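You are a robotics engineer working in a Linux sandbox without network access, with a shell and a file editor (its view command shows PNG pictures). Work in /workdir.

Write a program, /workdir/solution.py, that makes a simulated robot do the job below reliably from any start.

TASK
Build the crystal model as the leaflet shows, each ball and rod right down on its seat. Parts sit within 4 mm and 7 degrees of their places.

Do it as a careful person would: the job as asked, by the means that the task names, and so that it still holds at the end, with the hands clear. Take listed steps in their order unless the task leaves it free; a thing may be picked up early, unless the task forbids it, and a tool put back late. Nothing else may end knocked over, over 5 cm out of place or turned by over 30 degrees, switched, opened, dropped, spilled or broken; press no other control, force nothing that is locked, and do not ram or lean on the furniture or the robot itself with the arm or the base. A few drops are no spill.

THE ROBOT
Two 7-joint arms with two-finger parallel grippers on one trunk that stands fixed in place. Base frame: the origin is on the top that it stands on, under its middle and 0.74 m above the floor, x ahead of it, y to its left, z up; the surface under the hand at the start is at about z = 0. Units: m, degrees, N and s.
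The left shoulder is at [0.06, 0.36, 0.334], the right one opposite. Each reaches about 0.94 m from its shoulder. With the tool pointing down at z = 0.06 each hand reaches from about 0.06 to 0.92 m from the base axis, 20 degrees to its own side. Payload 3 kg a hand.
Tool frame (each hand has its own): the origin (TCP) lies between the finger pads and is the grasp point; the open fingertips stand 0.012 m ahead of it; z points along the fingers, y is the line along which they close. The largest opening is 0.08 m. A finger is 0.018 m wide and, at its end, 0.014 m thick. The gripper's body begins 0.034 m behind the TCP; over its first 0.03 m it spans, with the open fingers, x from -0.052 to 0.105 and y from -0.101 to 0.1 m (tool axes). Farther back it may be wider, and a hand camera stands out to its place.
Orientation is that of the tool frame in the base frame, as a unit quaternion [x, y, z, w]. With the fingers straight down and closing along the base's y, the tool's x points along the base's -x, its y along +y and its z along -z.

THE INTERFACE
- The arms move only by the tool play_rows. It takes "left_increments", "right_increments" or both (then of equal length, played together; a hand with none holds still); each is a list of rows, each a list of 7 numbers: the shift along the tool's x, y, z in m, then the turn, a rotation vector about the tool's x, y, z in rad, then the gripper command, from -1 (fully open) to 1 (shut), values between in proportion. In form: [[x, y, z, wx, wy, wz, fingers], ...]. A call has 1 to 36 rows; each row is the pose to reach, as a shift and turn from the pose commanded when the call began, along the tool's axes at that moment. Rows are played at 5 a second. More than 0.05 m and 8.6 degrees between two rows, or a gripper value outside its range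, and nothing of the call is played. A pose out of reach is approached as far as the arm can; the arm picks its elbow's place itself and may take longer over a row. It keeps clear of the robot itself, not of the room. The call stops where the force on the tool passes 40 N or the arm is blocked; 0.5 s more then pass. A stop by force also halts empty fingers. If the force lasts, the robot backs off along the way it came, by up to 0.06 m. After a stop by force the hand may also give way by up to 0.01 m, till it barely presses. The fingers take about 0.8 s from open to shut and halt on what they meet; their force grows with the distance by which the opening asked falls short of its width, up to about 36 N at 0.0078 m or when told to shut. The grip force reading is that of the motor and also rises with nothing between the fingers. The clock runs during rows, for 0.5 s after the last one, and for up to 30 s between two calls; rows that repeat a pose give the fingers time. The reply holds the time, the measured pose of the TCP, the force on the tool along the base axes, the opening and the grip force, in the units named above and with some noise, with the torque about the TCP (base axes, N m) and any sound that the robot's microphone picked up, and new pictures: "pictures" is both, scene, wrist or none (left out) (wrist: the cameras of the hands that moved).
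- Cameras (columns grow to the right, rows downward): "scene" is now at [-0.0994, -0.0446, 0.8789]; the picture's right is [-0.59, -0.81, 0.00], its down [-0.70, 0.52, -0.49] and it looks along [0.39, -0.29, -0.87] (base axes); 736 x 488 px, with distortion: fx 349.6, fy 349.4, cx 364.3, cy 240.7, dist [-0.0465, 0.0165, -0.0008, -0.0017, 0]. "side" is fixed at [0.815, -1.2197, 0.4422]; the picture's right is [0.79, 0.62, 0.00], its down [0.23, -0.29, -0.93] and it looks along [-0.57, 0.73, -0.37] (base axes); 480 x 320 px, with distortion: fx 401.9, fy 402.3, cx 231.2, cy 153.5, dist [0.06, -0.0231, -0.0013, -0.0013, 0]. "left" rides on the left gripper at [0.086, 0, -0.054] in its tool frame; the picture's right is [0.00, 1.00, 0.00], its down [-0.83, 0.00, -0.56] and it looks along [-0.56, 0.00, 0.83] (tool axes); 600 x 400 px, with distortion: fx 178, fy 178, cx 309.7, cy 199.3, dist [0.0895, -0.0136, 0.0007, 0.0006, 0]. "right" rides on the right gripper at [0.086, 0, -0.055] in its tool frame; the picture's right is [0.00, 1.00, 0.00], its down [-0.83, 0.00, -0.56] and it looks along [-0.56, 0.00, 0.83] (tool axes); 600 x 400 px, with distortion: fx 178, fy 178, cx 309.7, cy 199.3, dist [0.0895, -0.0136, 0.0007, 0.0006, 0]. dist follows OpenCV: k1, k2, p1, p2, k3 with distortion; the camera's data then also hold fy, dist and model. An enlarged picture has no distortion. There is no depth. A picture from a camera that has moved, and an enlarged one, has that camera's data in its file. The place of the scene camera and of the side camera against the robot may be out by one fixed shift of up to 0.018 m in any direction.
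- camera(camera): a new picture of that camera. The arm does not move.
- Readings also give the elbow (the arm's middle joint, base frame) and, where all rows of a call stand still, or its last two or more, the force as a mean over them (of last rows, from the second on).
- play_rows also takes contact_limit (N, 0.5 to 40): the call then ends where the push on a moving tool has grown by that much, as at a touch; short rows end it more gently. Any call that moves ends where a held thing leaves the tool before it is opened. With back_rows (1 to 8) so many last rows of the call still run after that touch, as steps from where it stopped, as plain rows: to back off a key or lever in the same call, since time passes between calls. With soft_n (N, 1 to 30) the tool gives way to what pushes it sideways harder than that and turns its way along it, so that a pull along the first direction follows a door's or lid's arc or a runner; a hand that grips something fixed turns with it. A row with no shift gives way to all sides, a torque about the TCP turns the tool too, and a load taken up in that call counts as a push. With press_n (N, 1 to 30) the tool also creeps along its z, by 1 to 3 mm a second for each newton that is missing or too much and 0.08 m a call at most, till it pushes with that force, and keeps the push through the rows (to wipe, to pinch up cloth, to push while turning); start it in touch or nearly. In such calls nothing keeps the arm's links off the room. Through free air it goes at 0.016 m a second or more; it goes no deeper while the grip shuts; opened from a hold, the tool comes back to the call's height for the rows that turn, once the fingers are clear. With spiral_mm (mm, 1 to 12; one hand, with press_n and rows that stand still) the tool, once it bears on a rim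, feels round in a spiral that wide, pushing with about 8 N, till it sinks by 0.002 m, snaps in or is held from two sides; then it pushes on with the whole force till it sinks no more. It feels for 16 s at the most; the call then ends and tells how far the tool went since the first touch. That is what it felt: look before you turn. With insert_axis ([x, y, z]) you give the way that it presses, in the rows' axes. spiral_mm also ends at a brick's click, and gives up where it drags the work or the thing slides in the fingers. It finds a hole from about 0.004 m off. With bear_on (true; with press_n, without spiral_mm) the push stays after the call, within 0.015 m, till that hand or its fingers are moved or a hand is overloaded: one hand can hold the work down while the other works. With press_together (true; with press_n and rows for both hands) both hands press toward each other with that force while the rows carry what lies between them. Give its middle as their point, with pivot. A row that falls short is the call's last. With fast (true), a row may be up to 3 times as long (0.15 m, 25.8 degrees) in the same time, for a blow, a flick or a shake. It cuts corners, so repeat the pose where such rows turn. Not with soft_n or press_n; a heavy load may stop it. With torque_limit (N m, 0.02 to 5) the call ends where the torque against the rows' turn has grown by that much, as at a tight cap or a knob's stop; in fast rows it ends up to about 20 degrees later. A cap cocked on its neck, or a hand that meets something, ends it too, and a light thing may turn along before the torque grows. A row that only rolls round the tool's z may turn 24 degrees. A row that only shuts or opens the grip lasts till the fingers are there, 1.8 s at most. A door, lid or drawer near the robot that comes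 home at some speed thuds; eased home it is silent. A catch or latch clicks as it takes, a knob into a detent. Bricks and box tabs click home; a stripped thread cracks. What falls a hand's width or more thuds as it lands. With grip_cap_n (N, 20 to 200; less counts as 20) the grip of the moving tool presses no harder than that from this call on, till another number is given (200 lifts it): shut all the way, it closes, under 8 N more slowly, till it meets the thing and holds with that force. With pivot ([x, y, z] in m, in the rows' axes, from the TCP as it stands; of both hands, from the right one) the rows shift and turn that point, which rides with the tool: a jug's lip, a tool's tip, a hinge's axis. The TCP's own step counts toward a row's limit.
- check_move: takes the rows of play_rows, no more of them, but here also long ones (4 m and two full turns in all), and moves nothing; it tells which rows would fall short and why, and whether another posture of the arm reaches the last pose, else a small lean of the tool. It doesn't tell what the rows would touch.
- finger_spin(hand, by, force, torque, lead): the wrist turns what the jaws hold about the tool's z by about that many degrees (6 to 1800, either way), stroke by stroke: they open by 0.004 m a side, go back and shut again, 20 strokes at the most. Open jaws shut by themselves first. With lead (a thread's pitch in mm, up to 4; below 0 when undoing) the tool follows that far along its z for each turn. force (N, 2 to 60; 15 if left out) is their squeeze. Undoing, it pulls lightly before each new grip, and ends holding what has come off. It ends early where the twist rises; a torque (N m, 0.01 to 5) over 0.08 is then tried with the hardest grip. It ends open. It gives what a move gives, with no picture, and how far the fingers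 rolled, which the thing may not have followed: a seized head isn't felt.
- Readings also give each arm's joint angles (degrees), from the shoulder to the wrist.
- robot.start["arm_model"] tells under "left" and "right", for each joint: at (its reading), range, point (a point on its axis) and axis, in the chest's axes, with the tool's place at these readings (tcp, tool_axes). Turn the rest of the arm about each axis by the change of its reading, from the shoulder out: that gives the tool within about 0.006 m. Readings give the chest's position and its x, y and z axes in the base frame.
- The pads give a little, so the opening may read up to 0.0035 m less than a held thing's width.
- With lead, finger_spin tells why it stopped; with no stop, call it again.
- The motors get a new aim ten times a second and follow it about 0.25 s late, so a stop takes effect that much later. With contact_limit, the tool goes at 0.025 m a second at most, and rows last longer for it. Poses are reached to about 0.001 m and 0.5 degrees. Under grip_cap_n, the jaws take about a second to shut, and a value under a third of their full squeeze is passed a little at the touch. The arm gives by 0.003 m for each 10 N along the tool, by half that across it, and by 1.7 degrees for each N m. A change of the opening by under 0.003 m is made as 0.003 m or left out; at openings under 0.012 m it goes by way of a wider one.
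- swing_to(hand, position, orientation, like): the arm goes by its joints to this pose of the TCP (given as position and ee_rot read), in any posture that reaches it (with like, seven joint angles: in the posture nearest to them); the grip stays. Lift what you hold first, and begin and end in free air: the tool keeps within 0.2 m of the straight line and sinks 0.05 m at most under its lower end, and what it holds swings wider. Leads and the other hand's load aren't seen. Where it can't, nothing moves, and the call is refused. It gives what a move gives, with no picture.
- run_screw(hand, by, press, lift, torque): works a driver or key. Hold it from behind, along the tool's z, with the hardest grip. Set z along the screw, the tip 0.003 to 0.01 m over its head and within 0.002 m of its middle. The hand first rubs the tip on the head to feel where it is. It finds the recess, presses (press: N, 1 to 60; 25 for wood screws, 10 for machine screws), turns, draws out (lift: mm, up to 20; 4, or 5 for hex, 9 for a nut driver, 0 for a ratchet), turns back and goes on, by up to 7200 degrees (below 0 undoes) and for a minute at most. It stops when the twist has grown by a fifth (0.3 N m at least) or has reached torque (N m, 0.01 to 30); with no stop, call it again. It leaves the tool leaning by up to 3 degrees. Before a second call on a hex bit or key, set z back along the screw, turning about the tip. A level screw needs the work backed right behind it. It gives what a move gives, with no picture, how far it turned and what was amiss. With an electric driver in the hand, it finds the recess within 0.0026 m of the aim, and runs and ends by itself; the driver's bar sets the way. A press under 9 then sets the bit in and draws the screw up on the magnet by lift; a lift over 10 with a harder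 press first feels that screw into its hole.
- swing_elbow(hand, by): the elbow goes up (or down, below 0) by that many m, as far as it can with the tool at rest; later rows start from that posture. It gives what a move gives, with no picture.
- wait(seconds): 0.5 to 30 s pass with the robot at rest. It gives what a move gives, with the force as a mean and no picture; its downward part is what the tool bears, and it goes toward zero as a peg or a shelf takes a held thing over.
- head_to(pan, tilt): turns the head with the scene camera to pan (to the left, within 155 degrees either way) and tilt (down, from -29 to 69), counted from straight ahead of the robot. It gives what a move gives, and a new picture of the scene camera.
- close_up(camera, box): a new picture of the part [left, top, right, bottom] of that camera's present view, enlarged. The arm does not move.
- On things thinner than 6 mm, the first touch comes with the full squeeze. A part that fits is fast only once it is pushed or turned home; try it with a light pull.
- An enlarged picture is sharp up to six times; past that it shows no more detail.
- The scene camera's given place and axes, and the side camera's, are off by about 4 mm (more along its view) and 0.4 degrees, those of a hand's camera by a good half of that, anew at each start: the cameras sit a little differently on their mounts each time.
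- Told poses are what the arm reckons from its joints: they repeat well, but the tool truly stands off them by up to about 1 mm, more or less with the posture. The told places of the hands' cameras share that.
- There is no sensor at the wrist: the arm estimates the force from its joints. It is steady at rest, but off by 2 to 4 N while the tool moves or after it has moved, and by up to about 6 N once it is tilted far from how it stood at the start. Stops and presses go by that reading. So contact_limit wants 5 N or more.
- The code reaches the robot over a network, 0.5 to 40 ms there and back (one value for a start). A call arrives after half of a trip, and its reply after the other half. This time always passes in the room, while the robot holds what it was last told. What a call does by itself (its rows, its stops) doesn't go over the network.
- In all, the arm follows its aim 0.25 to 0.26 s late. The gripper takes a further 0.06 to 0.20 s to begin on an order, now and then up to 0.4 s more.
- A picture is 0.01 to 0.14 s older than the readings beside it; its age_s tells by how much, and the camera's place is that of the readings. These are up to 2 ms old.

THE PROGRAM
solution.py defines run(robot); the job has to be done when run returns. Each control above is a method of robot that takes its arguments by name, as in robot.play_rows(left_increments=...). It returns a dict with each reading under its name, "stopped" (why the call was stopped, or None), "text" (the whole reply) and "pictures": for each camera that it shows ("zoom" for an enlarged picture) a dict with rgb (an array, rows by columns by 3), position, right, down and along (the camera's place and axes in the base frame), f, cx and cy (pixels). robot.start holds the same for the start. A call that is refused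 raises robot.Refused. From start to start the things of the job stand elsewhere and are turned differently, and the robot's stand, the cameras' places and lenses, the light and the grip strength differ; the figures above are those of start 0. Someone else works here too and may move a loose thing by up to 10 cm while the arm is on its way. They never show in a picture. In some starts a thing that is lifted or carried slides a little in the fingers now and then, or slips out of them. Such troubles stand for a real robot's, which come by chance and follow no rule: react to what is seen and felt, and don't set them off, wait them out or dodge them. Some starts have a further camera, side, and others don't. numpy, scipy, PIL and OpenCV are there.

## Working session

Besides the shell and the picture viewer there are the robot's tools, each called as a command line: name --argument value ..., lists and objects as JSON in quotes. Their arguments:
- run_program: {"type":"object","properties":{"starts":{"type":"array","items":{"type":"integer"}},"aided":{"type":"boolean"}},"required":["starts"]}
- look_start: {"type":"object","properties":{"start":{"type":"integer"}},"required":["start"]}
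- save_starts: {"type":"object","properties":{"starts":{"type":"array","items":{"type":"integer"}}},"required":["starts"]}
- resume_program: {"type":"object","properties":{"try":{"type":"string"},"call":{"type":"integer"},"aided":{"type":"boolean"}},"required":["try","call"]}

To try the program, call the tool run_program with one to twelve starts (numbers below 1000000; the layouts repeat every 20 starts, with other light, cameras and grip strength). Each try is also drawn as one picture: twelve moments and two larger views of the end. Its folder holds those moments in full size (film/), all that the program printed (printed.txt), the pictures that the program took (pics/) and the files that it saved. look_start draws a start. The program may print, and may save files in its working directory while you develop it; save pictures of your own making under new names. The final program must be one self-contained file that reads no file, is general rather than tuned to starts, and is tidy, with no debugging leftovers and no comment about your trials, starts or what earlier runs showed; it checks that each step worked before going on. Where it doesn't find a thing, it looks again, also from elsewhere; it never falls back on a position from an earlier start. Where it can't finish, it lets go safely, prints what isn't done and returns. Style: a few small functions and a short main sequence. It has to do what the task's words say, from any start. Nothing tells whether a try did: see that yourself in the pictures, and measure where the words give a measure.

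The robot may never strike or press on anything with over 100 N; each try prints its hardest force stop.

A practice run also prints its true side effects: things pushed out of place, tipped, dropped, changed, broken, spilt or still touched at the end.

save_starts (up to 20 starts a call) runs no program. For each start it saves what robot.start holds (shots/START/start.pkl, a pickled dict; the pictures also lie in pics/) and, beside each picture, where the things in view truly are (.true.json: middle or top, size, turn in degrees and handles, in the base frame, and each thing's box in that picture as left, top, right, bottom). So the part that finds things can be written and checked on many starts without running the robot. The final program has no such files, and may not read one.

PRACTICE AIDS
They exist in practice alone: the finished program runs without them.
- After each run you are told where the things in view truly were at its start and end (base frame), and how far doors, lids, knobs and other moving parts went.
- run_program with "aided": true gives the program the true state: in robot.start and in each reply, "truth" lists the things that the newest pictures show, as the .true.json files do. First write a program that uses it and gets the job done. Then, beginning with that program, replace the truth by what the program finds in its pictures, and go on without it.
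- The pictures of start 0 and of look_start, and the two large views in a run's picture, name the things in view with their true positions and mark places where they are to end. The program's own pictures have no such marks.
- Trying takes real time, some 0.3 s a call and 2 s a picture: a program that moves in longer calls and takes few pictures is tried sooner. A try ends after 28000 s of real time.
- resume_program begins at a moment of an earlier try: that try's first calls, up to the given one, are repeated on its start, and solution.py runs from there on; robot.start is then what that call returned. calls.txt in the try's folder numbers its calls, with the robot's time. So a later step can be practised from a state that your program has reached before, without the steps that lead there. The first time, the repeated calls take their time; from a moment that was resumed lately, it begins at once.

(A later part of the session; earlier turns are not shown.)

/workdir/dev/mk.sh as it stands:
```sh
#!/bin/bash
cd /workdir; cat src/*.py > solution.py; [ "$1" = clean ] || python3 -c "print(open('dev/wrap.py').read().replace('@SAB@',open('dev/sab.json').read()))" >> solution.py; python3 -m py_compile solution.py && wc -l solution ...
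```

```bash
cd /workdir; cat src/e_plan.py; cat dev/sum.py
```

```text
# ---------------------------------------------------------------- choosing grips and ways

OPENING = {'green ball': 0.05, 'red ball': 0.048, 'stemmed ball': 0.048, 'centre rod': 0.024, 'corner rod': 0.024,
           'frame': 0.016}
STANCES = np.array([tool(yaw, tilt) @ turn('x', roll)
                    for yaw in range(0, 360, 10) for tilt in range(-60, 75, 10) for roll in range(-30, 31, 10)])


def clearance(P, R, gap, things, load=None):
    """For each pose, the room that the gripper and its load have among the things; flat tops count 2 mm more."""
    boxes, spheres = hand_boxes(gap), np.vstack([np.zeros((0, 4))] + [t.beads() for t in things])
    spheres = spheres[box_distance(spheres[:, :3], (P.min(axis=0), P.max(axis=0))) < 0.33]
    local = spheres[:, :3] @ R - P[:, None] @ R
    pose, sphere = np.nonzero((np.abs(local[..., 0] - 0.025) < 0.13) & (np.abs(local[..., 1]) < 0.15) & (local[..., 2] < 0.06))
    room = np.full(len(P), 0.04)
    np.minimum.at(room, pose, np.min([box_distance(local[pose, sphere], box) for box in boxes], axis=0) - spheres[sphere, 3])
    own = np.vstack([np.c_[block(*box), np.full(8, -0.002)] for box in boxes] + ([load.beads()] if load else []))
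    for bead in load.beads()[::2] if load else ():
        room = np.minimum(room, np.min(norm(local - bead[:3]) - spheres[:, 3], axis=1, initial=1) - bead[3])
    points = P[:, None] + own[:, :3] @ R.transpose(0, 2, 1)
    heights = [points[..., 2]] + [box_distance(t.local(points), t.shape.box) for t in things if t.shape.box is not None]
    return np.minimum(room, np.min(np.array(heights) - own[:, 3], axis=(0, 2)))


def strain(P, R):
    """How awkward each pose is for the arm: 0 for an easy one, infinite beyond its travel."""
    wrist, yaw = radius(P - WRIST * R[..., 2]), wrist_yaw(P, R)
    cost = (np.maximum(0.3 - wrist, 0) / 0.03) ** 2 + (np.maximum(wrist - 0.68, 0) / 0.05) ** 2 + ((yaw - 40) / 150) ** 4
    cost += (np.maximum(0.135 - radius(P + R @ [0.11, 0, -0.06]), 0) / 0.015) ** 2      # the camera nears the column
    possible = (wrist > 0.262) & (yaw > -98) & (yaw < 178) & (R[:, 2, 2] < 0.3) & (np.abs(R[:, 2, 1]) < 0.55)
    possible &= P[:, 1] < 0.17
    return np.where(possible, cost + 3 * np.abs(R[:, 2, 1]), np.inf)


def rated(P, R, gap, part, things):
    """Those of these poses in which the open hand can come down onto the part, each after its cost; the best first."""
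    def room(among, lifts, play=0.0):
        stack = np.vstack([P + lift * UP for lift in lifts]), np.vstack([R] * len(lifts))
        return clearance(*stack, gap + play, among).reshape(len(lifts), -1).min(axis=0)

    cost = strain(P, R)
    P, R, cost = P[cost < np.inf], R[cost < np.inf], cost[cost < np.inf]
    if not len(P):
        return []
    free = room([t for t in things if t is not part], (0, 0.02, 0.05))
    cost += 3 * (np.maximum(0.014 - free, 0) / 0.01) ** 2 + 5 * (free < 0.004)
    good = (free > 0.002) & (room([part], (0.006, 0.012, 0.02, 0.03), 0.006) > 0.001)
    return [(cost[i], (P[i], R[i])) for i in np.argsort(cost) if good[i]]


def hand_poses(load, part, things):
    """The rated poses that have the load where that part is."""
    if part.kind == 'frame':
        turns = part.R @ turn('z', np.arange(0, 360, 90)[:, None])
    else:
        slant = turn('z', heading(part.axis)) @ turn('y', angle(part.axis, UP))
        turns = slant @ turn('z', np.arange(0, 360, 10)[:, None])
    if part.kind != 'stemmed ball' and part.axis[2] < 0.9:      # either end can be its top
        turns = np.vstack([turns, turns @ turn('x', 180)])
    R = turns @ load.R.T
    return rated(part.p - R @ load.p, R, OPENING[part.kind], part, things)


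def holds(kind):
    """The ways in which the fingers can hold a part of that kind, as its poses in the tool's axes.
    Only the corners of the pads can take a rod off a flat top."""
    shape, part = SHAPES[kind], Thing(kind, np.zeros(3))
    spots, tilts = [(0, 0, shape.hold)], range(-72, 100, 6)
    rolls, pads = (0, -10, 10, -18, 18), [(0, 0.003), (0, 0.008)]
    if shape.hold:
        rolls, pads = [0], [(0, 0.003), (0, 0.007), (0.006, 0.009)]
    if kind == 'corner rod':
        spots = [(0, 0, z) for z in (shape.hold, 0.02, 0, -0.02, -0.046)]
    if kind == 'frame':
        spots, tilts, rolls, pads = [(0, 0.07, 0), (0, -0.07, 0)], (0, 8, 15, 28), [0], [(0, 0.005), (0, 0.0095)]
    turns = [(tool(0, tilt) @ turn('x', roll), np.sign(tilt)) for tilt in tilts for roll in rolls]
    return [part.seen_from(spot - R @ (side * x, 0, z), R) for R, side in turns for spot in spots for x, z in pads]


def awkwardness(load):
    """A hold is the worse the more the hand leans, the shallower it is and the less of the load the camera sees."""
    cost = (angle(load.axis, -UP) / 60) ** 2 + 0.3 * (load.axis[0] < -0.1)
    spot = min(norm(load.at([(0, y, load.shape.hold) for y in (-0.07, 0, 0.07)])))
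    cost += np.interp(spot, (0.005, 0.007, 0.008, 0.0095, 0.015, 0.02, 0.09), (0, 0.5, 0.5, 2, 2, 9, 12))
    if load.shape.stems:
        tilt = np.degrees(np.arctan2(load.axis[0], -load.axis[2]))
        cost += np.clip((tilt - 19) / 8, 0, 2) ** 2
    return cost


def yaw_cost(a, b):
    return abs(wrist_yaw(*a) - wrist_yaw(*b)) / 400


def transfers(parts, goal, things):
    """Plans (cost, part, grip, load, placing) to bring a part to the goal. parts maps each to a cost of its own."""
    fixed = [t for t in things if t not in parts or norm(t.p - goal.p) > 0.12]
    options = [(load, hand_poses(load, goal, fixed)[:3]) for load in holds(goal.kind)]
    options = sorted((o for o in options if o[1]), key=lambda o: awkwardness(o[0]) + o[1][0][0])
    plans, counts = [], dict.fromkeys(parts, 0)
    for (load, placings), part in itertools.product(options, parts):
        if counts[part] < 14:
            grips = hand_poses(load, part, things)[:3]
            counts[part] += bool(grips)
            plans += [(parts[part] + awkwardness(load) + a + b + yaw_cost(grip, placing), part, grip, load, placing)
                      for a, grip in grips for b, placing in placings]
    return sorted(plans, key=lambda plan: plan[0])


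def snatches(part, things):
    """Grips (cost, pose, opening) on a part's ball or bare shaft from any side, to get it out of a tight spot."""
    shape, skew, grips = part.shape, np.abs(STANCES[..., 1] @ part.axis), []
    spots = [(0, 2 * shape.radius, skew * bool(shape.stems) < 0.7)] * bool(shape.radius)
    spots += [(z, 0.01, skew < 0.1) for low, high in shape.stems for z in np.arange(low + 0.004, high, 0.012)]
    for (z, width, square), (x, deep) in itertools.product(spots, [(0, 0.004), (0, 0.008), (0.006, 0.009)]):
        R, gap = STANCES[square], width + 0.008
        P = part.at((0, 0, z)) - deep * R[..., 2] + x * np.sign(R[:, 2:, 0]) * R[..., 0]
        grips += [(cost + 250 * (x + deep) + 30 * abs(z), pose, gap) for cost, pose in rated(P, R, gap, part, things)]
    return sorted(grips, key=lambda grip: grip[0])


def blockers(part, things):
    """The fewest of the upright rods and stemmed balls that have to go before the hand can get at a part."""
    tall = [t for t in things if t.shape.stems and t.axis[2] > 0.95 and t is not part]
    grips = snatches(part, [t for t in things if t not in tall])
    if not grips or not tall:
        return []
    costs, poses, gaps = zip(*grips)
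    P, R = map(np.array, zip(*poses))
    hits = np.array([np.min([clearance(P + z * UP, R, max(gaps), [t]) for z in (0, 0.02, 0.05)], axis=0) < 0.006 for t in tall])
    return list(itertools.compress(tall, hits[:, np.argmin(costs + 8 * hits.sum(axis=0))]))


def ranked(options, toil):
    """Options, each led by its cost, in the order of that plus their toil, which is only worked out as far as needed."""
    waiting = []
    for option in sorted(options, key=lambda option: option[0]):
        waiting = sorted(waiting + [(option[0] + toil(*option), option)], key=lambda pair: pair[0])
        while waiting and waiting[0][0] < option[0] + 1.2:
            yield waiting.pop(0)[1]
    yield from (option for total, option in waiting if total < np.inf)


def seat_pose(load, goal, R):
    """The pose of the hand, turned as little as can be from R, that has its load at the goal."""
    R = align(R @ load.axis, goal.axis) @ R
    if load.kind == 'frame':
        R = turn('z', (heading(goal.R[:, 0]) - heading(R @ load.R[:, 0]) + 45) % 90 - 45) @ R
    return goal.p - R @ load.p, R


def route(start, goal, gap, things, load=None):
    """Poses that lead straight up from the start, across as low as leaves room, and straight down to the goal.
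    A stemmed ball, which would tumble far from a height, rises only where it has to."""
    P, R = map(np.array, zip(*sweep(start, goal)))
    top_heavy = bool(load) and load.kind == 'stemmed ball'
    if top_heavy:
        P[:, 2] = P[:, 2].min()
    while (tight := (clearance(P, R, gap, things, load) < 0.028) & (P[:, 2] < 0.42)).any():
        first = max(tight.argmax() - 1, 0) * top_heavy
        P[first:, 2] = np.maximum(P[first:, 2], P[first:, 2].min() + 0.015)
    across = list(zip(P, R))
    return across[:1] + across + across[-1:] + [goal]
# compact summary of runs: sum.py NNN [starts]
import sys,glob,re
for d in sorted(glob.glob(f'/workdir/runs/{sys.argv[1]}_start*'),key=lambda d:int(d.rsplit('start')[-1])):
    if sys.argv[2:] and d.rsplit('start')[-1] not in sys.argv[2:]: continue
    out=[];sh=[]
    for l in open(d+'/log.txt'):
        h,l=l[:13],l[14:].strip()
        if l.startswith('short'): sh.append(l.split()[1])
        elif l.startswith('PUT'):
            k=l.split()[1][:2]; out.append(k+('('+','.join(sh)+')' if len(sh)>1 or float(sh[0])>2.5 else '')); sh=[]
        elif 'STOCK' in l:
            m=l.split('missing')[1]
            out.append('|S' if m.startswith(' {} ') and m.endswith('[]') else '\n   '+l.split()[0]+' S'+m+'\n  ')
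        elif l.startswith('TOOK') and ('SNATCH' in l or 'TOSPARE' in l): out.append('\n   '+h+' '+l[:150]+'\n  ')
        elif 'SEARCH' in l: out.append('?'+l.split()[0])
        elif l.startswith('swing_elbow'): out.append('^')
        elif re.search('TROUBLE|SECOND|SHAFTS|SABOTAGE|REFUSED|Error|END',l): out.append('\n   '+h+' '+('('+','.join(sh)+') ' if sh else '')+l[:260]+'\n  '); sh=[]
    T=open(d+'/log.txt').read(); E=[float(x) for x in re.findall(r'elb \[ *(-?[\d.]+)',T)]
    print(d.split('/')[-1],'elb',min(E),set(re.findall(r"'([^']*leant on[^']*)'",T)) or '',re.sub(r'\n\s*\n','\n',' '.join(out)).rstrip())
```

```bash
cd /workdir; cp dev/sab.json dev/sab025.json; echo '{}' > dev/sab.json; bash dev/mk.sh clean; python3 dev/sum.py 025 122 124 129 130 | cut -c1-230
```

```text
1648 solution.py
025_start122 elb -0.07  |S gr gr ?#31 re gr gr ce 
   [ 208  256.2] SABOTAGE row 3 of 23
   [ 209  263.5] TROUBLE in carry : the stemmed ball slipped out of the fingers
   #84 S {} built 6 ['stemmed ball (352.1 -462.7 39.6) tilt 66 head -111 ']
   [ 241  307.2] #85 SECOND stemmed ball (351.5 -462.9 38.6) tilt 85 head -109
   [ 252  341.6] TOOK stemmed ball cpu 16.9 posture [  0.31 -19.18   0.09  50.5    0.01  -0.     0.  ] load (0.4 0.0 3.9) tilt 84 roll -40 SNATCH
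   [ 257  354.4] TROUBLE in set_down : the stemmed ball had to be laid down on the way
   #89 S {} built 6 ['stemmed ball (377.4 -733.8 26.3) tilt 82 head 119 ']
   [ 286  400.5] #90 SECOND stemmed ball (377.2 -734.1 26.4) tilt 82 head 119
   [ 296  436.9] TOOK stemmed ball cpu 20.5 posture [  0.49 -49.89   0.08 128.82  -0.01  -0.15   0.  ] load (-0.4 0.0 3.3) tilt -90 roll 39 SNATCH
   [ 301  445.1] TROUBLE in set_down : the stemmed ball had to be laid down on the way
   #94 S {} built 6 ['stemmed ball (392.7 -733.7 25.4) tilt 80 head 88 ']
   [ 330  486.2] #95 SECOND stemmed ball (392.1 -734.1 25.6) tilt 83 head 91
   [ 340  505.4] TOOK stemmed ball cpu 2.7 posture [  0.49 -47.94   0.08 138.56   0.     0.83  -0.  ] load (0.1 0.0 7.2) tilt -36 roll 0 TOSPARE
   [ 361  520.3] (1.7) TROUBLE in put : the stemmed ball had to be set down on the way
   |S st st 
   [ 459  626.1] SABOTAGE row 6 of 31
   [ 460  635.1] TROUBLE in carry : the stemmed ball slipped out of the fingers
   #142 S {'stemmed ball': 1} built 8 []
   #143 S {'stemmed ball': 1} built 8 []
   #144 S {'stemmed ball': 1} built 8 []
   st 
   [ 569  821.3] TROUBLE in take : no stemmed ball was found that can be picked up
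   #159 S {'stemmed ball': 1} built 9 []
   #160 S {'stemmed ball': 1} built 9 []
   #161 S {'stemmed ball': 1} built 9 []
   [ 644  923.4] TROUBLE in take : no stemmed ball was found that can be picked up
   [ 644  923.4] TROUBLE none: STRESS FAILED
   [ 644  923.4] END cpu 265
025_start124 elb -0.08  |S gr gr re gr gr ce 
   [ 205  251.9] SABOTAGE row 3 of 23
   [ 206  259.2] TROUBLE in carry : the stemmed ball slipped out of the fingers
   #80 S {} built 6 ['stemmed ball (274.5 -365.7 18.7) tilt 84 head 178 ']
   [ 240  310.4] #81 SECOND stemmed ball (275.1 -367.2 17.0) tilt 78 head 177
   st(12.5,2.0) st st 
   [ 346  463.0] TROUBLE in take : no stemmed ball was found that can be picked up
   #132 S {} built 9 ['stemmed ball (275.5 -367.0 16.1) tilt 76 head 178 ']
   [ 382  527.0] #133 SECOND stemmed ball (275.1 -367.4 16.8) tilt 82 head 176
   [ 382  527.0] TROUBLE in take : no stemmed ball was found that can be picked up
   [ 382  527.0] TROUBLE none: STRESS FAILED
   [ 382  527.0] END cpu 141
025_start129 elb -0.07  |S 
   [  40   70.2] #3 SECOND stemmed ball (370.6 -350.2 100.0) tilt 7 head -3
   gr 
   [  76  122.2] SABOTAGE row 2 of 14
   [  77  127.6] TROUBLE in carry : the green ball slipped out of the fingers
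   #19 S {} built 1 ['green ball (349.6 -734.4 24.5) tilt 61 head -53 ']
   [ 110  182.8] #20 SECOND green ball (349.4 -734.6 26.0) tilt 60 head -53
   [ 119  197.2] #21 SECOND stemmed ball (370.6 -349.9 99.9) tilt 0 head 0
   gr re ?#49 ?#57 ?#63 gr gr ce 
   [ 334  406.9] (12.2,12.4,12.4,11.9,12.4) TROUBLE in put : the stemmed ball did not go onto its seat
   st st 
   [ 398  469.3] TROUBLE in take : the stemmed ball slipped out of the fingers
   #164 S {} built 8 ['green ball (357.8 -726.9 24.5) tilt 60 head -33 ']
   [ 429  516.5] #165 SECOND green ball (357.2 -726.7 24.8) tilt 59 head -32
   [ 442  531.3] SABOTAGE row 4 of 32
   [ 443  540.2] TROUBLE in carry : the stemmed ball slipped out of the fingers
   #169 S {} built 8 ['green ball (357.7 -726.8 24.5) tilt 60 head -31 ', 'stemmed ball (403.8 -318.9 41.5) tilt 80 head -84 ']
   [ 472  585.7] #170 SECOND green ball (357.5 -727.2 25.4) tilt 59 head -32
   [ 481  600.4] #171 SECOND stemmed ball (403.4 -319.2 41.1) tilt 83 head -83
   [ 490  618.5] TOOK stemmed ball cpu 3.4 posture [  0.35   6.29   0.09 -84.29  -0.12   0.93  -0.  ] load (0.3 -0.0 3.3) tilt -31 roll -9 TOSPARE
   [ 512  636.8] (1.2) TROUBLE in put : the stemmed ball had to be set down on the way
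   #186 S {'stemmed ball': 1} built 8 ['green ball (357.8 -726.9 24.4) tilt 59 head -30 ']
   #187 S {} built 8 ['green ball (357.4 -726.9 24.7) tilt 60 head -30 ']
   [ 569  739.2] #188 SECOND green ball (357.5 -727.2 25.9) tilt 59 head -32
   st 
   [ 613  795.3] SABOTAGE row 0 of 24
   [ 614  802.5] TROUBLE in carry : the stemmed ball slipped out of the fingers
   #206 S {} built 9 ['green ball (357.5 -727.1 24.9) tilt 60 head -31 ']
   [ 645  849.7] #207 SECOND green ball (357.5 -727.1 25.9) tilt 58 head -32
   st co ?#239 ?#244 co 
   [ 759 1002.9] SABOTAGE row 6 of 19
   [ 760 1009.4] TROUBLE in carry : the corner rod slipped out of the fingers
   [ 783 1029.2] #259 SHAFTS cpu 4.2 corner rod (342.3 -375.5 28.0) tilt 88 head 137
   #260 S {} built 12 ['green ball (357.8 -727.1 24.3) tilt 60 head -30 ', 'corner rod (342.3 -375.5 28.0) tilt 88 head 137 ']
   [ 789 1052.6] #261 SECOND green ball (357.4 -727.0 25.0) tilt 57 head -31
   [ 798 1067.2] #262 SHAFTS cpu 0.1 corner rod (336.2 -369.9 28.5) tilt 88 head 137
   [ 805 1100.5] TROUBLE in take : a move was stopped: stopped in row 7 (right hand): the force on the tool changed by as much as was asked; the commanded pose now lies on the row's line, as far along as the tool got
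   [ 830 1128.9] #263 SHAFTS cpu 4.4 corner rod (345.3 -375.8 28.3) tilt 88 head 135
   #264 S {} built 12 ['green ball (357.8 -727.0 24.7) tilt 59 head -31 ', 'corner rod (345.3 -375.8 28.3) tilt 88 head 135 ']
   [ 836 1152.2] #265 SECOND green ball (357.2 -726.9 25.3) tilt 58 head -31
   [ 845 1166.7] #266 SHAFTS cpu 0.1 corner rod (338.1 -368.8 28.3) tilt 88 head 135
   [ 854 1204.6] TOOK corner rod cpu 19.2 posture [  0.27   0.57   0.09 135.83   0.34   0.36   0.  ] load (8.1 -0.8 15.2) tilt -68 roll 3 SNATCH
   ?#269 
   [ 863 1230.3] TROUBLE in set_down : the corner rod had to be laid down on the way
   [ 888 1256.9] #272 SHAFTS cpu 3.7 corner rod (400.4 -793.1 13.7) tilt 87 head 89
   #273 S {'green ball': 1} built 11 ['green ball (361.7 -730.7 24.5) tilt 59 head -26 ', 'corner rod (400.4 -793.1 13.7) tilt 87 head 89 ']
   [ 916 1299.5] #274 SHAFTS cpu 7.6 corner rod (399.6 -795.8 10.3) tilt 90 head 88
   #275 S {} built 11 ['green ball (361.3 -730.6 24.9) tilt 62 head -27 ', 'corner rod (399.6 -795.8 10.3) tilt 90 head 88 ']
   [ 922 1333.0] #276 SECOND green ball (361.3 -730.7 25.8) tilt 59 head -30
   [ 928 1341.8] #277 SHAFTS cpu 0.1 corner rod (399.6 -791.3 11.1) tilt 90 head 88
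   [ 934 1363.2] TROUBLE in take : the fingers missed the corner rod
   [ 957 1385.3] #278 SHAFTS cpu 3.8 corner rod (404.7 -797.0 9.7) tilt 90 head -94
   #279 S {'green ball': 1} built 11 ['green ball (369.2 -728.5 24.7) tilt 61 head -20 ', 'corner rod (404.7 -797.0 9.7) tilt 90 head -94 ']
   [ 985 1428.2] #280 SHAFTS cpu 7.6 corner rod (404.4 -797.2 10.5) tilt 90 head 87
   #281 S {} built 11 ['green ball (368.9 -728.3 24.9) tilt 61 head -18 ', 'corner rod (404.4 -797.2 10.5) tilt 90 head 87 ']
   [ 991 1462.5] #282 SECOND green ball (368.8 -728.4 25.8) tilt 58 head -21
   [ 997 1471.3] #283 SHAFTS cpu 0.1 corner rod (404.7 -791.1 11.5) tilt 89 head 87
   [1003 1493.3] TROUBLE in take : the fingers missed the corner rod
   [1026 1515.3] #284 SHAFTS cpu 4.1 corner rod (408.6 -797.8 11.2) tilt 90 head 85
   #285 S {'green ball': 1} built 11 ['green ball (372.1 -729.1 24.3) tilt 59 head -21 ', 'corner rod (408.6 -797.8 11.2) tilt 90 head 85 ']
   [1054 1558.2] #286 SHAFTS cpu 7.5 corner rod (409.5 -788.2 10.9) tilt 90 head 85
   #287 S {} built 11 ['green ball (371.7 -729.0 25.0) tilt 60 head -20 ', 'corner rod (409.5 -788.2 10.9) tilt 90 head 85 ']
   [1060 1592.5] #288 SECOND green ball (371.4 -729.1 25.8) tilt 56 head -21
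   [1066 1601.3] #289 SHAFTS cpu 0.1 corner rod (409.1 -791.7 11.4) tilt 90 head 85
   [1072 1623.1] TROUBLE in take : the fingers missed the corner rod
   [1095 1645.3] #290 SHAFTS cpu 3.6 corner rod (415.9 -797.4 10.0) tilt 89 head -96
   #291 S {'green ball': 1} built 11 ['green ball (383.4 -733.9 23.8) tilt 87 head 66 ', 'corner rod (415.9 -797.4 10.0) tilt 89 head -96 ']
   [1123 1687.4] #292 SHAFTS cpu 7.1 corner rod (415.6 -798.1 10.5) tilt 90 head 85
   #293 S {} built 11 ['green ball (382.6 -733.7 24.9) tilt 93 head 157 ', 'corner rod (415.6 -798.1 10.5) tilt 90 head 85 ']
   [1129 1720.3] #294 SECOND green ball (382.8 -733.7 25.3) tilt 71 head -21
   [1135 1729.2] #295 SHAFTS cpu 0.1 corner rod (416.2 -792.8 11.0) tilt 90 head 85
   [1141 1751.3] TROUBLE in take : the fingers missed the corner rod
   [1164 1773.2] #296 SHAFTS cpu 3.9 corner rod (420.2 -798.2 10.9) tilt 89 head 83
   #297 S {'green ball': 1} built 11 ['green ball (385.9 -734.5 24.8) tilt 87 head -24 ', 'corner rod (420.2 -798.2 10.9) tilt 89 head 83 ']
   [1192 1816.0] #298 SHAFTS cpu 7.4 corner rod (420.4 -796.9 10.8) tilt 90 head 83
   #299 S {} built 11 ['green ball (386.1 -734.6 24.9) tilt 95 head 157 ', 'corner rod (420.4 -796.9 10.8) tilt 90 head 83 ']
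   [1198 1850.1] #300 SECOND green ball (386.1 -734.7 25.1) tilt 80 head -21
   [1204 1858.9] #301 SHAFTS cpu 0.1 corner rod (420.7 -793.0 10.1) tilt 90 head 83
   [1210 1881.0] TROUBLE in take : the fingers missed the corner rod
   [1233 1903.9] #302 SHAFTS cpu 4.3 corner rod (426.2 -785.5 11.5) tilt 89 head 82
   #303 S {'green ball': 1} built 11 ['green ball (394.5 -738.1 25.7) tilt 75 head 157 ', 'corner rod (426.2 -785.5 11.5) tilt 89 head 82 ']
   [1261 1946.7] #304 SHAFTS cpu 8.7 corner rod (426.4 -785.6 10.9) tilt 89 head 82
   #305 S {} built 11 ['green ball (395.3 -738.1 25.0) tilt 78 head 158 ', 'corner rod (426.4 -785.6 10.9) tilt 89 head 82 ']
   [1267 1982.5] #306 SECOND green ball (395.7 -738.3 25.7) tilt 66 head 155
   [1273 1991.1] #307 SHAFTS cpu 0.1 corner rod (426.9 -784.1 12.4) tilt 90 head 81
   [1279 2013.3] TROUBLE in take : the fingers missed the corner rod
   [1302 2035.5] #308 SHAFTS cpu 3.6 corner rod (428.5 -795.4 10.9) tilt 88 head 84
   #309 S {'green ball': 1} built 11 ['green ball (398.3 -738.9 24.9) tilt 79 head 161 ', 'corner rod (428.5 -795.4 10.9) tilt 88 head 84 ']
   [1330 2077.1] #310 SHAFTS cpu 7.4 corner rod (427.4 -798.7 9.9) tilt 90 head 83
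   #311 S {} built 11 ['green ball (398.8 -739.1 24.9) tilt 81 head 159 ', 'corner rod (427.4 -798.7 9.9) tilt 90 head 83 ']
   [1336 2110.2] #312 SECOND green ball (398.8 -738.9 25.2) tilt 68 head 152
   [1342 2119.1] #313 SHAFTS cpu 0.1 corner rod (427.7 -794.2 10.7) tilt 90 head 83
   [1348 2140.9] TROUBLE in take : the fingers missed the corner rod
   [1351 2143.8] END cpu 613
025_start130 elb -0.06  |S gr gr re gr gr ce 
   [ 204  248.0] SABOTAGE row 5 of 24
   [ 205  255.5] TROUBLE in carry : the stemmed ball slipped out of the fingers
   #80 S {} built 6 ['stemmed ball (356.0 -497.7 40.3) tilt 67 head -109 ']
   [ 237  299.4] #81 SECOND stemmed ball (355.6 -498.7 37.7) tilt 77 head -111
   [ 246  317.0] TOOK stemmed ball cpu 3.3 posture [  0.33 -24.68   0.1   89.64   0.34   0.03   0.  ] load (0.2 0.0 8.0) tilt 78 roll 0 TOSPARE
   [ 267  332.0] (1.6) TROUBLE in put : the stemmed ball had to be set down on the way
   |S st ?#124 st st 
   [ 398  478.7] SABOTAGE row 6 of 21
   [ 399  485.5] TROUBLE in carry : the stemmed ball slipped out of the fingers
   #145 S {'stemmed ball': 1} built 9 []
   #146 S {'stemmed ball': 1} built 9 []
   #147 S {'stemmed ball': 1} built 9 []
   [ 476  591.2] TROUBLE in take : no stemmed ball was found that can be picked up
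   #148 S {'stemmed ball': 1} built 9 []
   #149 S {'stemmed ball': 1} built 9 []
   #150 S {'stemmed ball': 1} built 9 []
   [ 549  707.9] TROUBLE in take : no stemmed ball was found that can be picked up
   [ 549  707.9] TROUBLE none: STRESS FAILED
   [ 549  707.9] END cpu 195
```

```bash
cd /workdir; grep -n "" runs/025_start129/log.txt | awk -F'[][]' '{split($2,a," "); if (a[1]>=798 && a[1]<=937) print}' | cut -c1-210 | grep -v "play 1[0-9] \|play [2-3][0-9] " | head -70; ls runs/025_start129 runs/025_start129/film; ls runs/025_start129/pics | tail -3
```

```text
622:[ 798 1067.2] #262 SHAFTS cpu 0.1 corner rod (336.2 -369.9 28.5) tilt 88 head 137 
624:[ 800 1090.6]   swing_to 0  (459.8 -530.1 380.5)  F [-2.2, -2.3, -2.2] gap 0.0179 q [ 23 -14 -40 120 -13  89 -12] elb [ 0.07 -0.41  0.66]  
626:[ 804 1098.5]   play 3  (328.0 -358.7 64.4) err (-0.6 -0.3 0.2) F [-0.5, -1.4, 0.6] gap 0.0179 q [ 40   1 -34 169 -69  30 -64] elb [ 0.15 -0.35  0.65]  
627:[ 805 1100.5]   play 7 10 (328.8 -358.3 43.2) err (0.2 0.1 4.0) F [-0.5, -2.6, -0.5] gap 0.0179 q [ 40   8 -33 167 -71  25 -60] elb [ 0.18 -0.32  0.64] stopped in row 7 (right hand): the force on the tool c
628:[ 805 1100.5] TROUBLE in take : a move was stopped: stopped in row 7 (right hand): the force on the tool changed by as much as was asked; the commanded pose now lies on the row's line, as far along as the t
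629:[ 806 1101.6]   play 2  (328.6 -358.3 43.7) err (-0.2 0.0 0.5) F [-3.1, -2.6, 1.3] gap 0.0256 q [ 40   8 -33 167 -71  25 -60] elb [ 0.18 -0.32  0.64]  
630:[ 808 1103.3]   play 6  (328.7 -358.4 103.3) err (0.1 -0.1 -0.4) F [-0.6, -0.9, -0.5] gap 0.0259 q [ 39 -12 -32 172 -62  40 -72] elb [ 0.09 -0.39  0.66]  
632:[ 810 1111.6]   swing_to 0  (459.7 -530.0 380.3)  F [0.1, -1.5, -1.4] gap 0.0259 q [-21 -10   0 121  -6  87 -19] elb [ 0.08 -0.37  0.66]  
638:[ 830 1128.9] #263 SHAFTS cpu 4.4 corner rod (345.3 -375.8 28.3) tilt 88 head 135 
639:[ 830 1128.9] #264 STOCK cpu 11.1 mount (-1.7 2.6 1.9 -3.1 -4.0 -4.6) missing {} built 12 ['green ball (357.8 -727.0 24.7) tilt 59 head -31 ', 'corner rod (345.3 -375.8 28.3) tilt 88 head 135 ']
642:[ 836 1152.2] #265 SECOND green ball (357.2 -726.9 25.3) tilt 58 head -31 
646:[ 845 1166.7] #266 SHAFTS cpu 0.1 corner rod (338.1 -368.8 28.3) tilt 88 head 135 
648:[ 847 1191.9]   swing_to 0  (459.7 -529.9 380.3)  F [-0.9, -1.6, -0.2] gap 0.0179 q [ 23 -14 -39 120 -13  89 -12] elb [ 0.07 -0.41  0.66]  
650:[ 851 1199.8]   play 3  (330.6 -356.7 63.6) err (-0.2 0.2 -0.1) F [-1.7, -2.2, -0.3] gap 0.0179 q [ 38   2 -32 168 -69  29 -64] elb [ 0.15 -0.35  0.65]  
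651:[ 852 1201.5]   play 6 10 (331.4 -357.2 39.5) err (0.6 -0.3 0.8) F [-2.1, -2.9, 2.9] gap 0.0176 q [ 38   9 -32 166 -73  24 -58] elb [ 0.18 -0.32  0.63]  
652:[ 853 1202.7]   play 2  (331.7 -356.9 39.0) err (0.3 0.3 -0.5) F [-1.3, -1.6, 2.2] gap 0.0086 q [ 38  10 -31 166 -72  24 -59] elb [ 0.18 -0.32  0.63]  
653:[ 854 1204.6]   play 7  (330.5 -357.3 88.9) err (-1.2 -0.4 -0.1) tip (-1.2 -0.4 -0.1) F [-1.6, -1.1, -1.0] gap 0.0086 q [ 38  -7 -31 170 -64  36 -70] elb [ 0.11 -0.37  0.66]  
654:[ 854 1204.6] TOOK corner rod cpu 19.2 posture [  0.27   0.57   0.09 135.83   0.34   0.36   0.  ] load (8.1 -0.8 15.2) tilt -68 roll 3 SNATCH
655:[ 856 1204.6] #267 spot_load corner rod share 0.50 d (0.7 -1.0 0.3) rot [-0.3  0.5  1. ] tilt 89.1 
656:[ 856 1204.6] #268 spot_load corner rod share 0.35 d (0.7 -0.5 0.1) rot [-0.2  0.5  0.6] tilt 89.0 
657:[ 857 1204.6] #269 SEARCH corner rod
658:[ 859 1204.6] #270 spot_load corner rod share 1.00 d (0.1 -0.1 0.4) rot [-0.  -0.4  0. ] tilt 87.3 
659:[ 859 1204.6] #271 spot_load corner rod share 1.00 d (0.1 -0.1 0.4) rot [-0.  -0.4  0. ] tilt 87.3 
663:[ 863 1230.3] TROUBLE in set_down : the corner rod had to be laid down on the way
664:[ 864 1231.5]   play 2  (405.1 -806.7 30.2) err (0.8 -0.7 2.5) F [-2.1, -1.9, 2.7] gap 0.0243 q [-15  57 -45  95  37  75  22] elb [ 0.33 -0.49  0.46]  
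665:[ 866 1233.2]   play 6  (404.4 -805.9 88.0) err (-0.7 0.8 -2.2) F [-1.4, -0.3, -2.7] gap 0.0243 q [-12  51 -49  97  34  80  22] elb [ 0.32 -0.48  0.49]  
669:[ 876 1247.8]   swing_to 0  (459.4 -530.2 380.0)  F [-1.1, -1.1, -0.7] gap 0.0243 q [-21 -10   0 121  -6  88 -19] elb [ 0.08 -0.37  0.66]  
673:[ 888 1256.9] #272 SHAFTS cpu 3.7 corner rod (400.4 -793.1 13.7) tilt 87 head 89 
674:[ 888 1256.9] #273 STOCK cpu 10.3 mount (-1.7 2.6 1.9 -3.1 -4.0 -4.6) missing {'green ball': 1} built 11 ['green ball (361.7 -730.7 24.5) tilt 59 head -26 ', 'corner rod (400.4 -793.1 13.7) tilt 87 head 89 
677:[ 894 1277.9]   swing_to 0  (459.5 -530.0 379.6)  F [-1.3, -2.4, -0.8] gap 0.0243 q [ 36 -17 -51 120 -16  90  -9] elb [ 0.06 -0.44  0.65]  
681:[ 904 1290.2]   swing_to 0  (459.8 -529.9 379.9)  F [-2.2, -0.8, -1.0] gap 0.0243 q [-21 -10   1 121  -6  88 -19] elb [ 0.08 -0.37  0.66]  
685:[ 916 1299.5] #274 SHAFTS cpu 7.6 corner rod (399.6 -795.8 10.3) tilt 90 head 88 
686:[ 916 1299.5] #275 STOCK cpu 21.4 mount (-1.7 2.6 1.9 -3.1 -4.0 -4.6) missing {} built 11 ['green ball (361.3 -730.6 24.9) tilt 62 head -27 ', 'corner rod (399.6 -795.8 10.3) tilt 90 head 88 ']
689:[ 922 1333.0] #276 SECOND green ball (361.3 -730.7 25.8) tilt 59 head -30 
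690:[ 924 1335.3]   play 8  (553.8 -730.7 301.5) err (0.2 0.3 0.4) F [-0.8, -2.2, -1.4] gap 0.0243 q [-22  25  -9  89 -20  85 -49] elb [ 0.25 -0.45  0.59]  
692:[ 928 1341.8] #277 SHAFTS cpu 0.1 corner rod (399.6 -791.3 11.1) tilt 90 head 88 
694:[ 932 1355.5]   play 3  (398.4 -828.4 46.5) err (-0.2 -1.0 0.3) F [-2.6, -0.8, 0.2] gap 0.0243 q [-37  40 -21 106  30  56  15] elb [ 0.25 -0.54  0.53]  
695:[ 933 1357.4]   play 7 10 (398.2 -827.6 21.9) err (-0.4 -0.2 0.7) F [-2.0, -1.1, 2.9] gap 0.0246 q [-38  43 -20 105  31  54  14] elb [ 0.26 -0.55  0.51]  
696:[ 934 1363.2]   play 2  (398.4 -827.5 21.9) err (0.2 0.1 0.0) F [-2.0, 0.8, 3.4] gap 0.0147 q [-38  43 -20 105  31  53  14] elb [ 0.26 -0.55  0.51]  
697:[ 934 1363.2] TROUBLE in take : the fingers missed the corner rod
698:[ 935 1364.7]   play 2  (398.4 -827.4 22.0) err (0.0 0.1 0.1) F [-1.0, 0.0, 0.2] gap 0.0237 q [-38  43 -20 105  31  53  14] elb [ 0.26 -0.55  0.51]  
699:[ 937 1366.2]   play 5  (398.4 -827.0 81.0) err (0.0 0.4 -1.0) F [-0.8, -0.3, -0.4] gap 0.0237 q [-36  36 -23 107  28  58  17] elb [ 0.24 -0.53  0.55]  
runs/025_start129:
calls.txt
film
film.png
log.txt
pics
printed.txt
rec.pkl
solution.py

runs/025_start129/film:
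00_0s.png
01_74s.png
02_126s.png
03_192s.png
04_316s.png
05_491s.png
06_769s.png
07_996s.png
08_1254s.png
09_1471s.png
10_1816s.png
11_2144s.png
996_zoom.png
997_zoom.json
997_zoom.png
```

```bash
cd /workdir; python3 dev/ov.py 025_start129 3 500 277 2>&1 | tail -3; cat dev/ov.py
```

```text
# usage: ov.py RUN COLS WIDTH idx... [-g gain] : overlay of fits (after) on their views
import sys; sys.path.insert(0,'/workdir/dev')
from vis import *
def recs(run): return pickle.load(open(f'/workdir/runs/{run}/rec.pkl','rb'))
import os
def zooms(run): return sorted(glob.glob(f'/workdir/runs/{run}/pics/*_zoom.png'),key=lambda f:int(os.path.basename(f).split('_')[0]))
def views_of(run,r):
    out=[]
    for meta,fingers,mount in r['views']:
        f=zooms(run)[meta['k']] if 'k' in meta else zooms(run)[[int(l.split()[0]) for l in open(f'/workdir/runs/{run}/calls.txt') if 'close_up' in l].index(meta['call'])]
        rgb=cv2.imread(f)[...,::-1].copy()
        v=View(dict(meta,rgb=rgb),mount,fingers); v.rgb=rgb; out.append(v)
    return out
def scene_of(r,after=True):
    scene=[Thing(*x) for x in r['scene']]
    things=[scene[t] if isinstance(t,int) else Thing(*t) for t in r['things']]
    if after:
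        for t,a in zip(things,r['after']): t.p,t.R=a[1],a[2]
    return things,scene
if __name__=='__main__':
    a=sys.argv[1:]; gain=1; raw='-r' in a
    if raw: a.remove('-r')
    if '-g' in a: i=a.index('-g'); gain=float(a[i+1]); del a[i:i+2]
    run,cols,w=a[0],int(a[1]),int(a[2]); R=recs(run); ims=[]
    for s in a[3:]:
        i,_,sel=s.partition(':'); r=R[int(i)]; things,scene=scene_of(r); V=views_of(run,r)
        if sel: V=[V[int(k)] for k in sel.split(',')]
        for v in V:
            im=draw(v,[] if raw else (things or [t for t in scene if t.kind!='leaflet']),scene,gain=gain)
            cv2.putText(im,f"#{i} {r['who']}",(8,30),0,1,(0,255,255),2); ims.append(im)
    mont(ims,cols,w=w)
```

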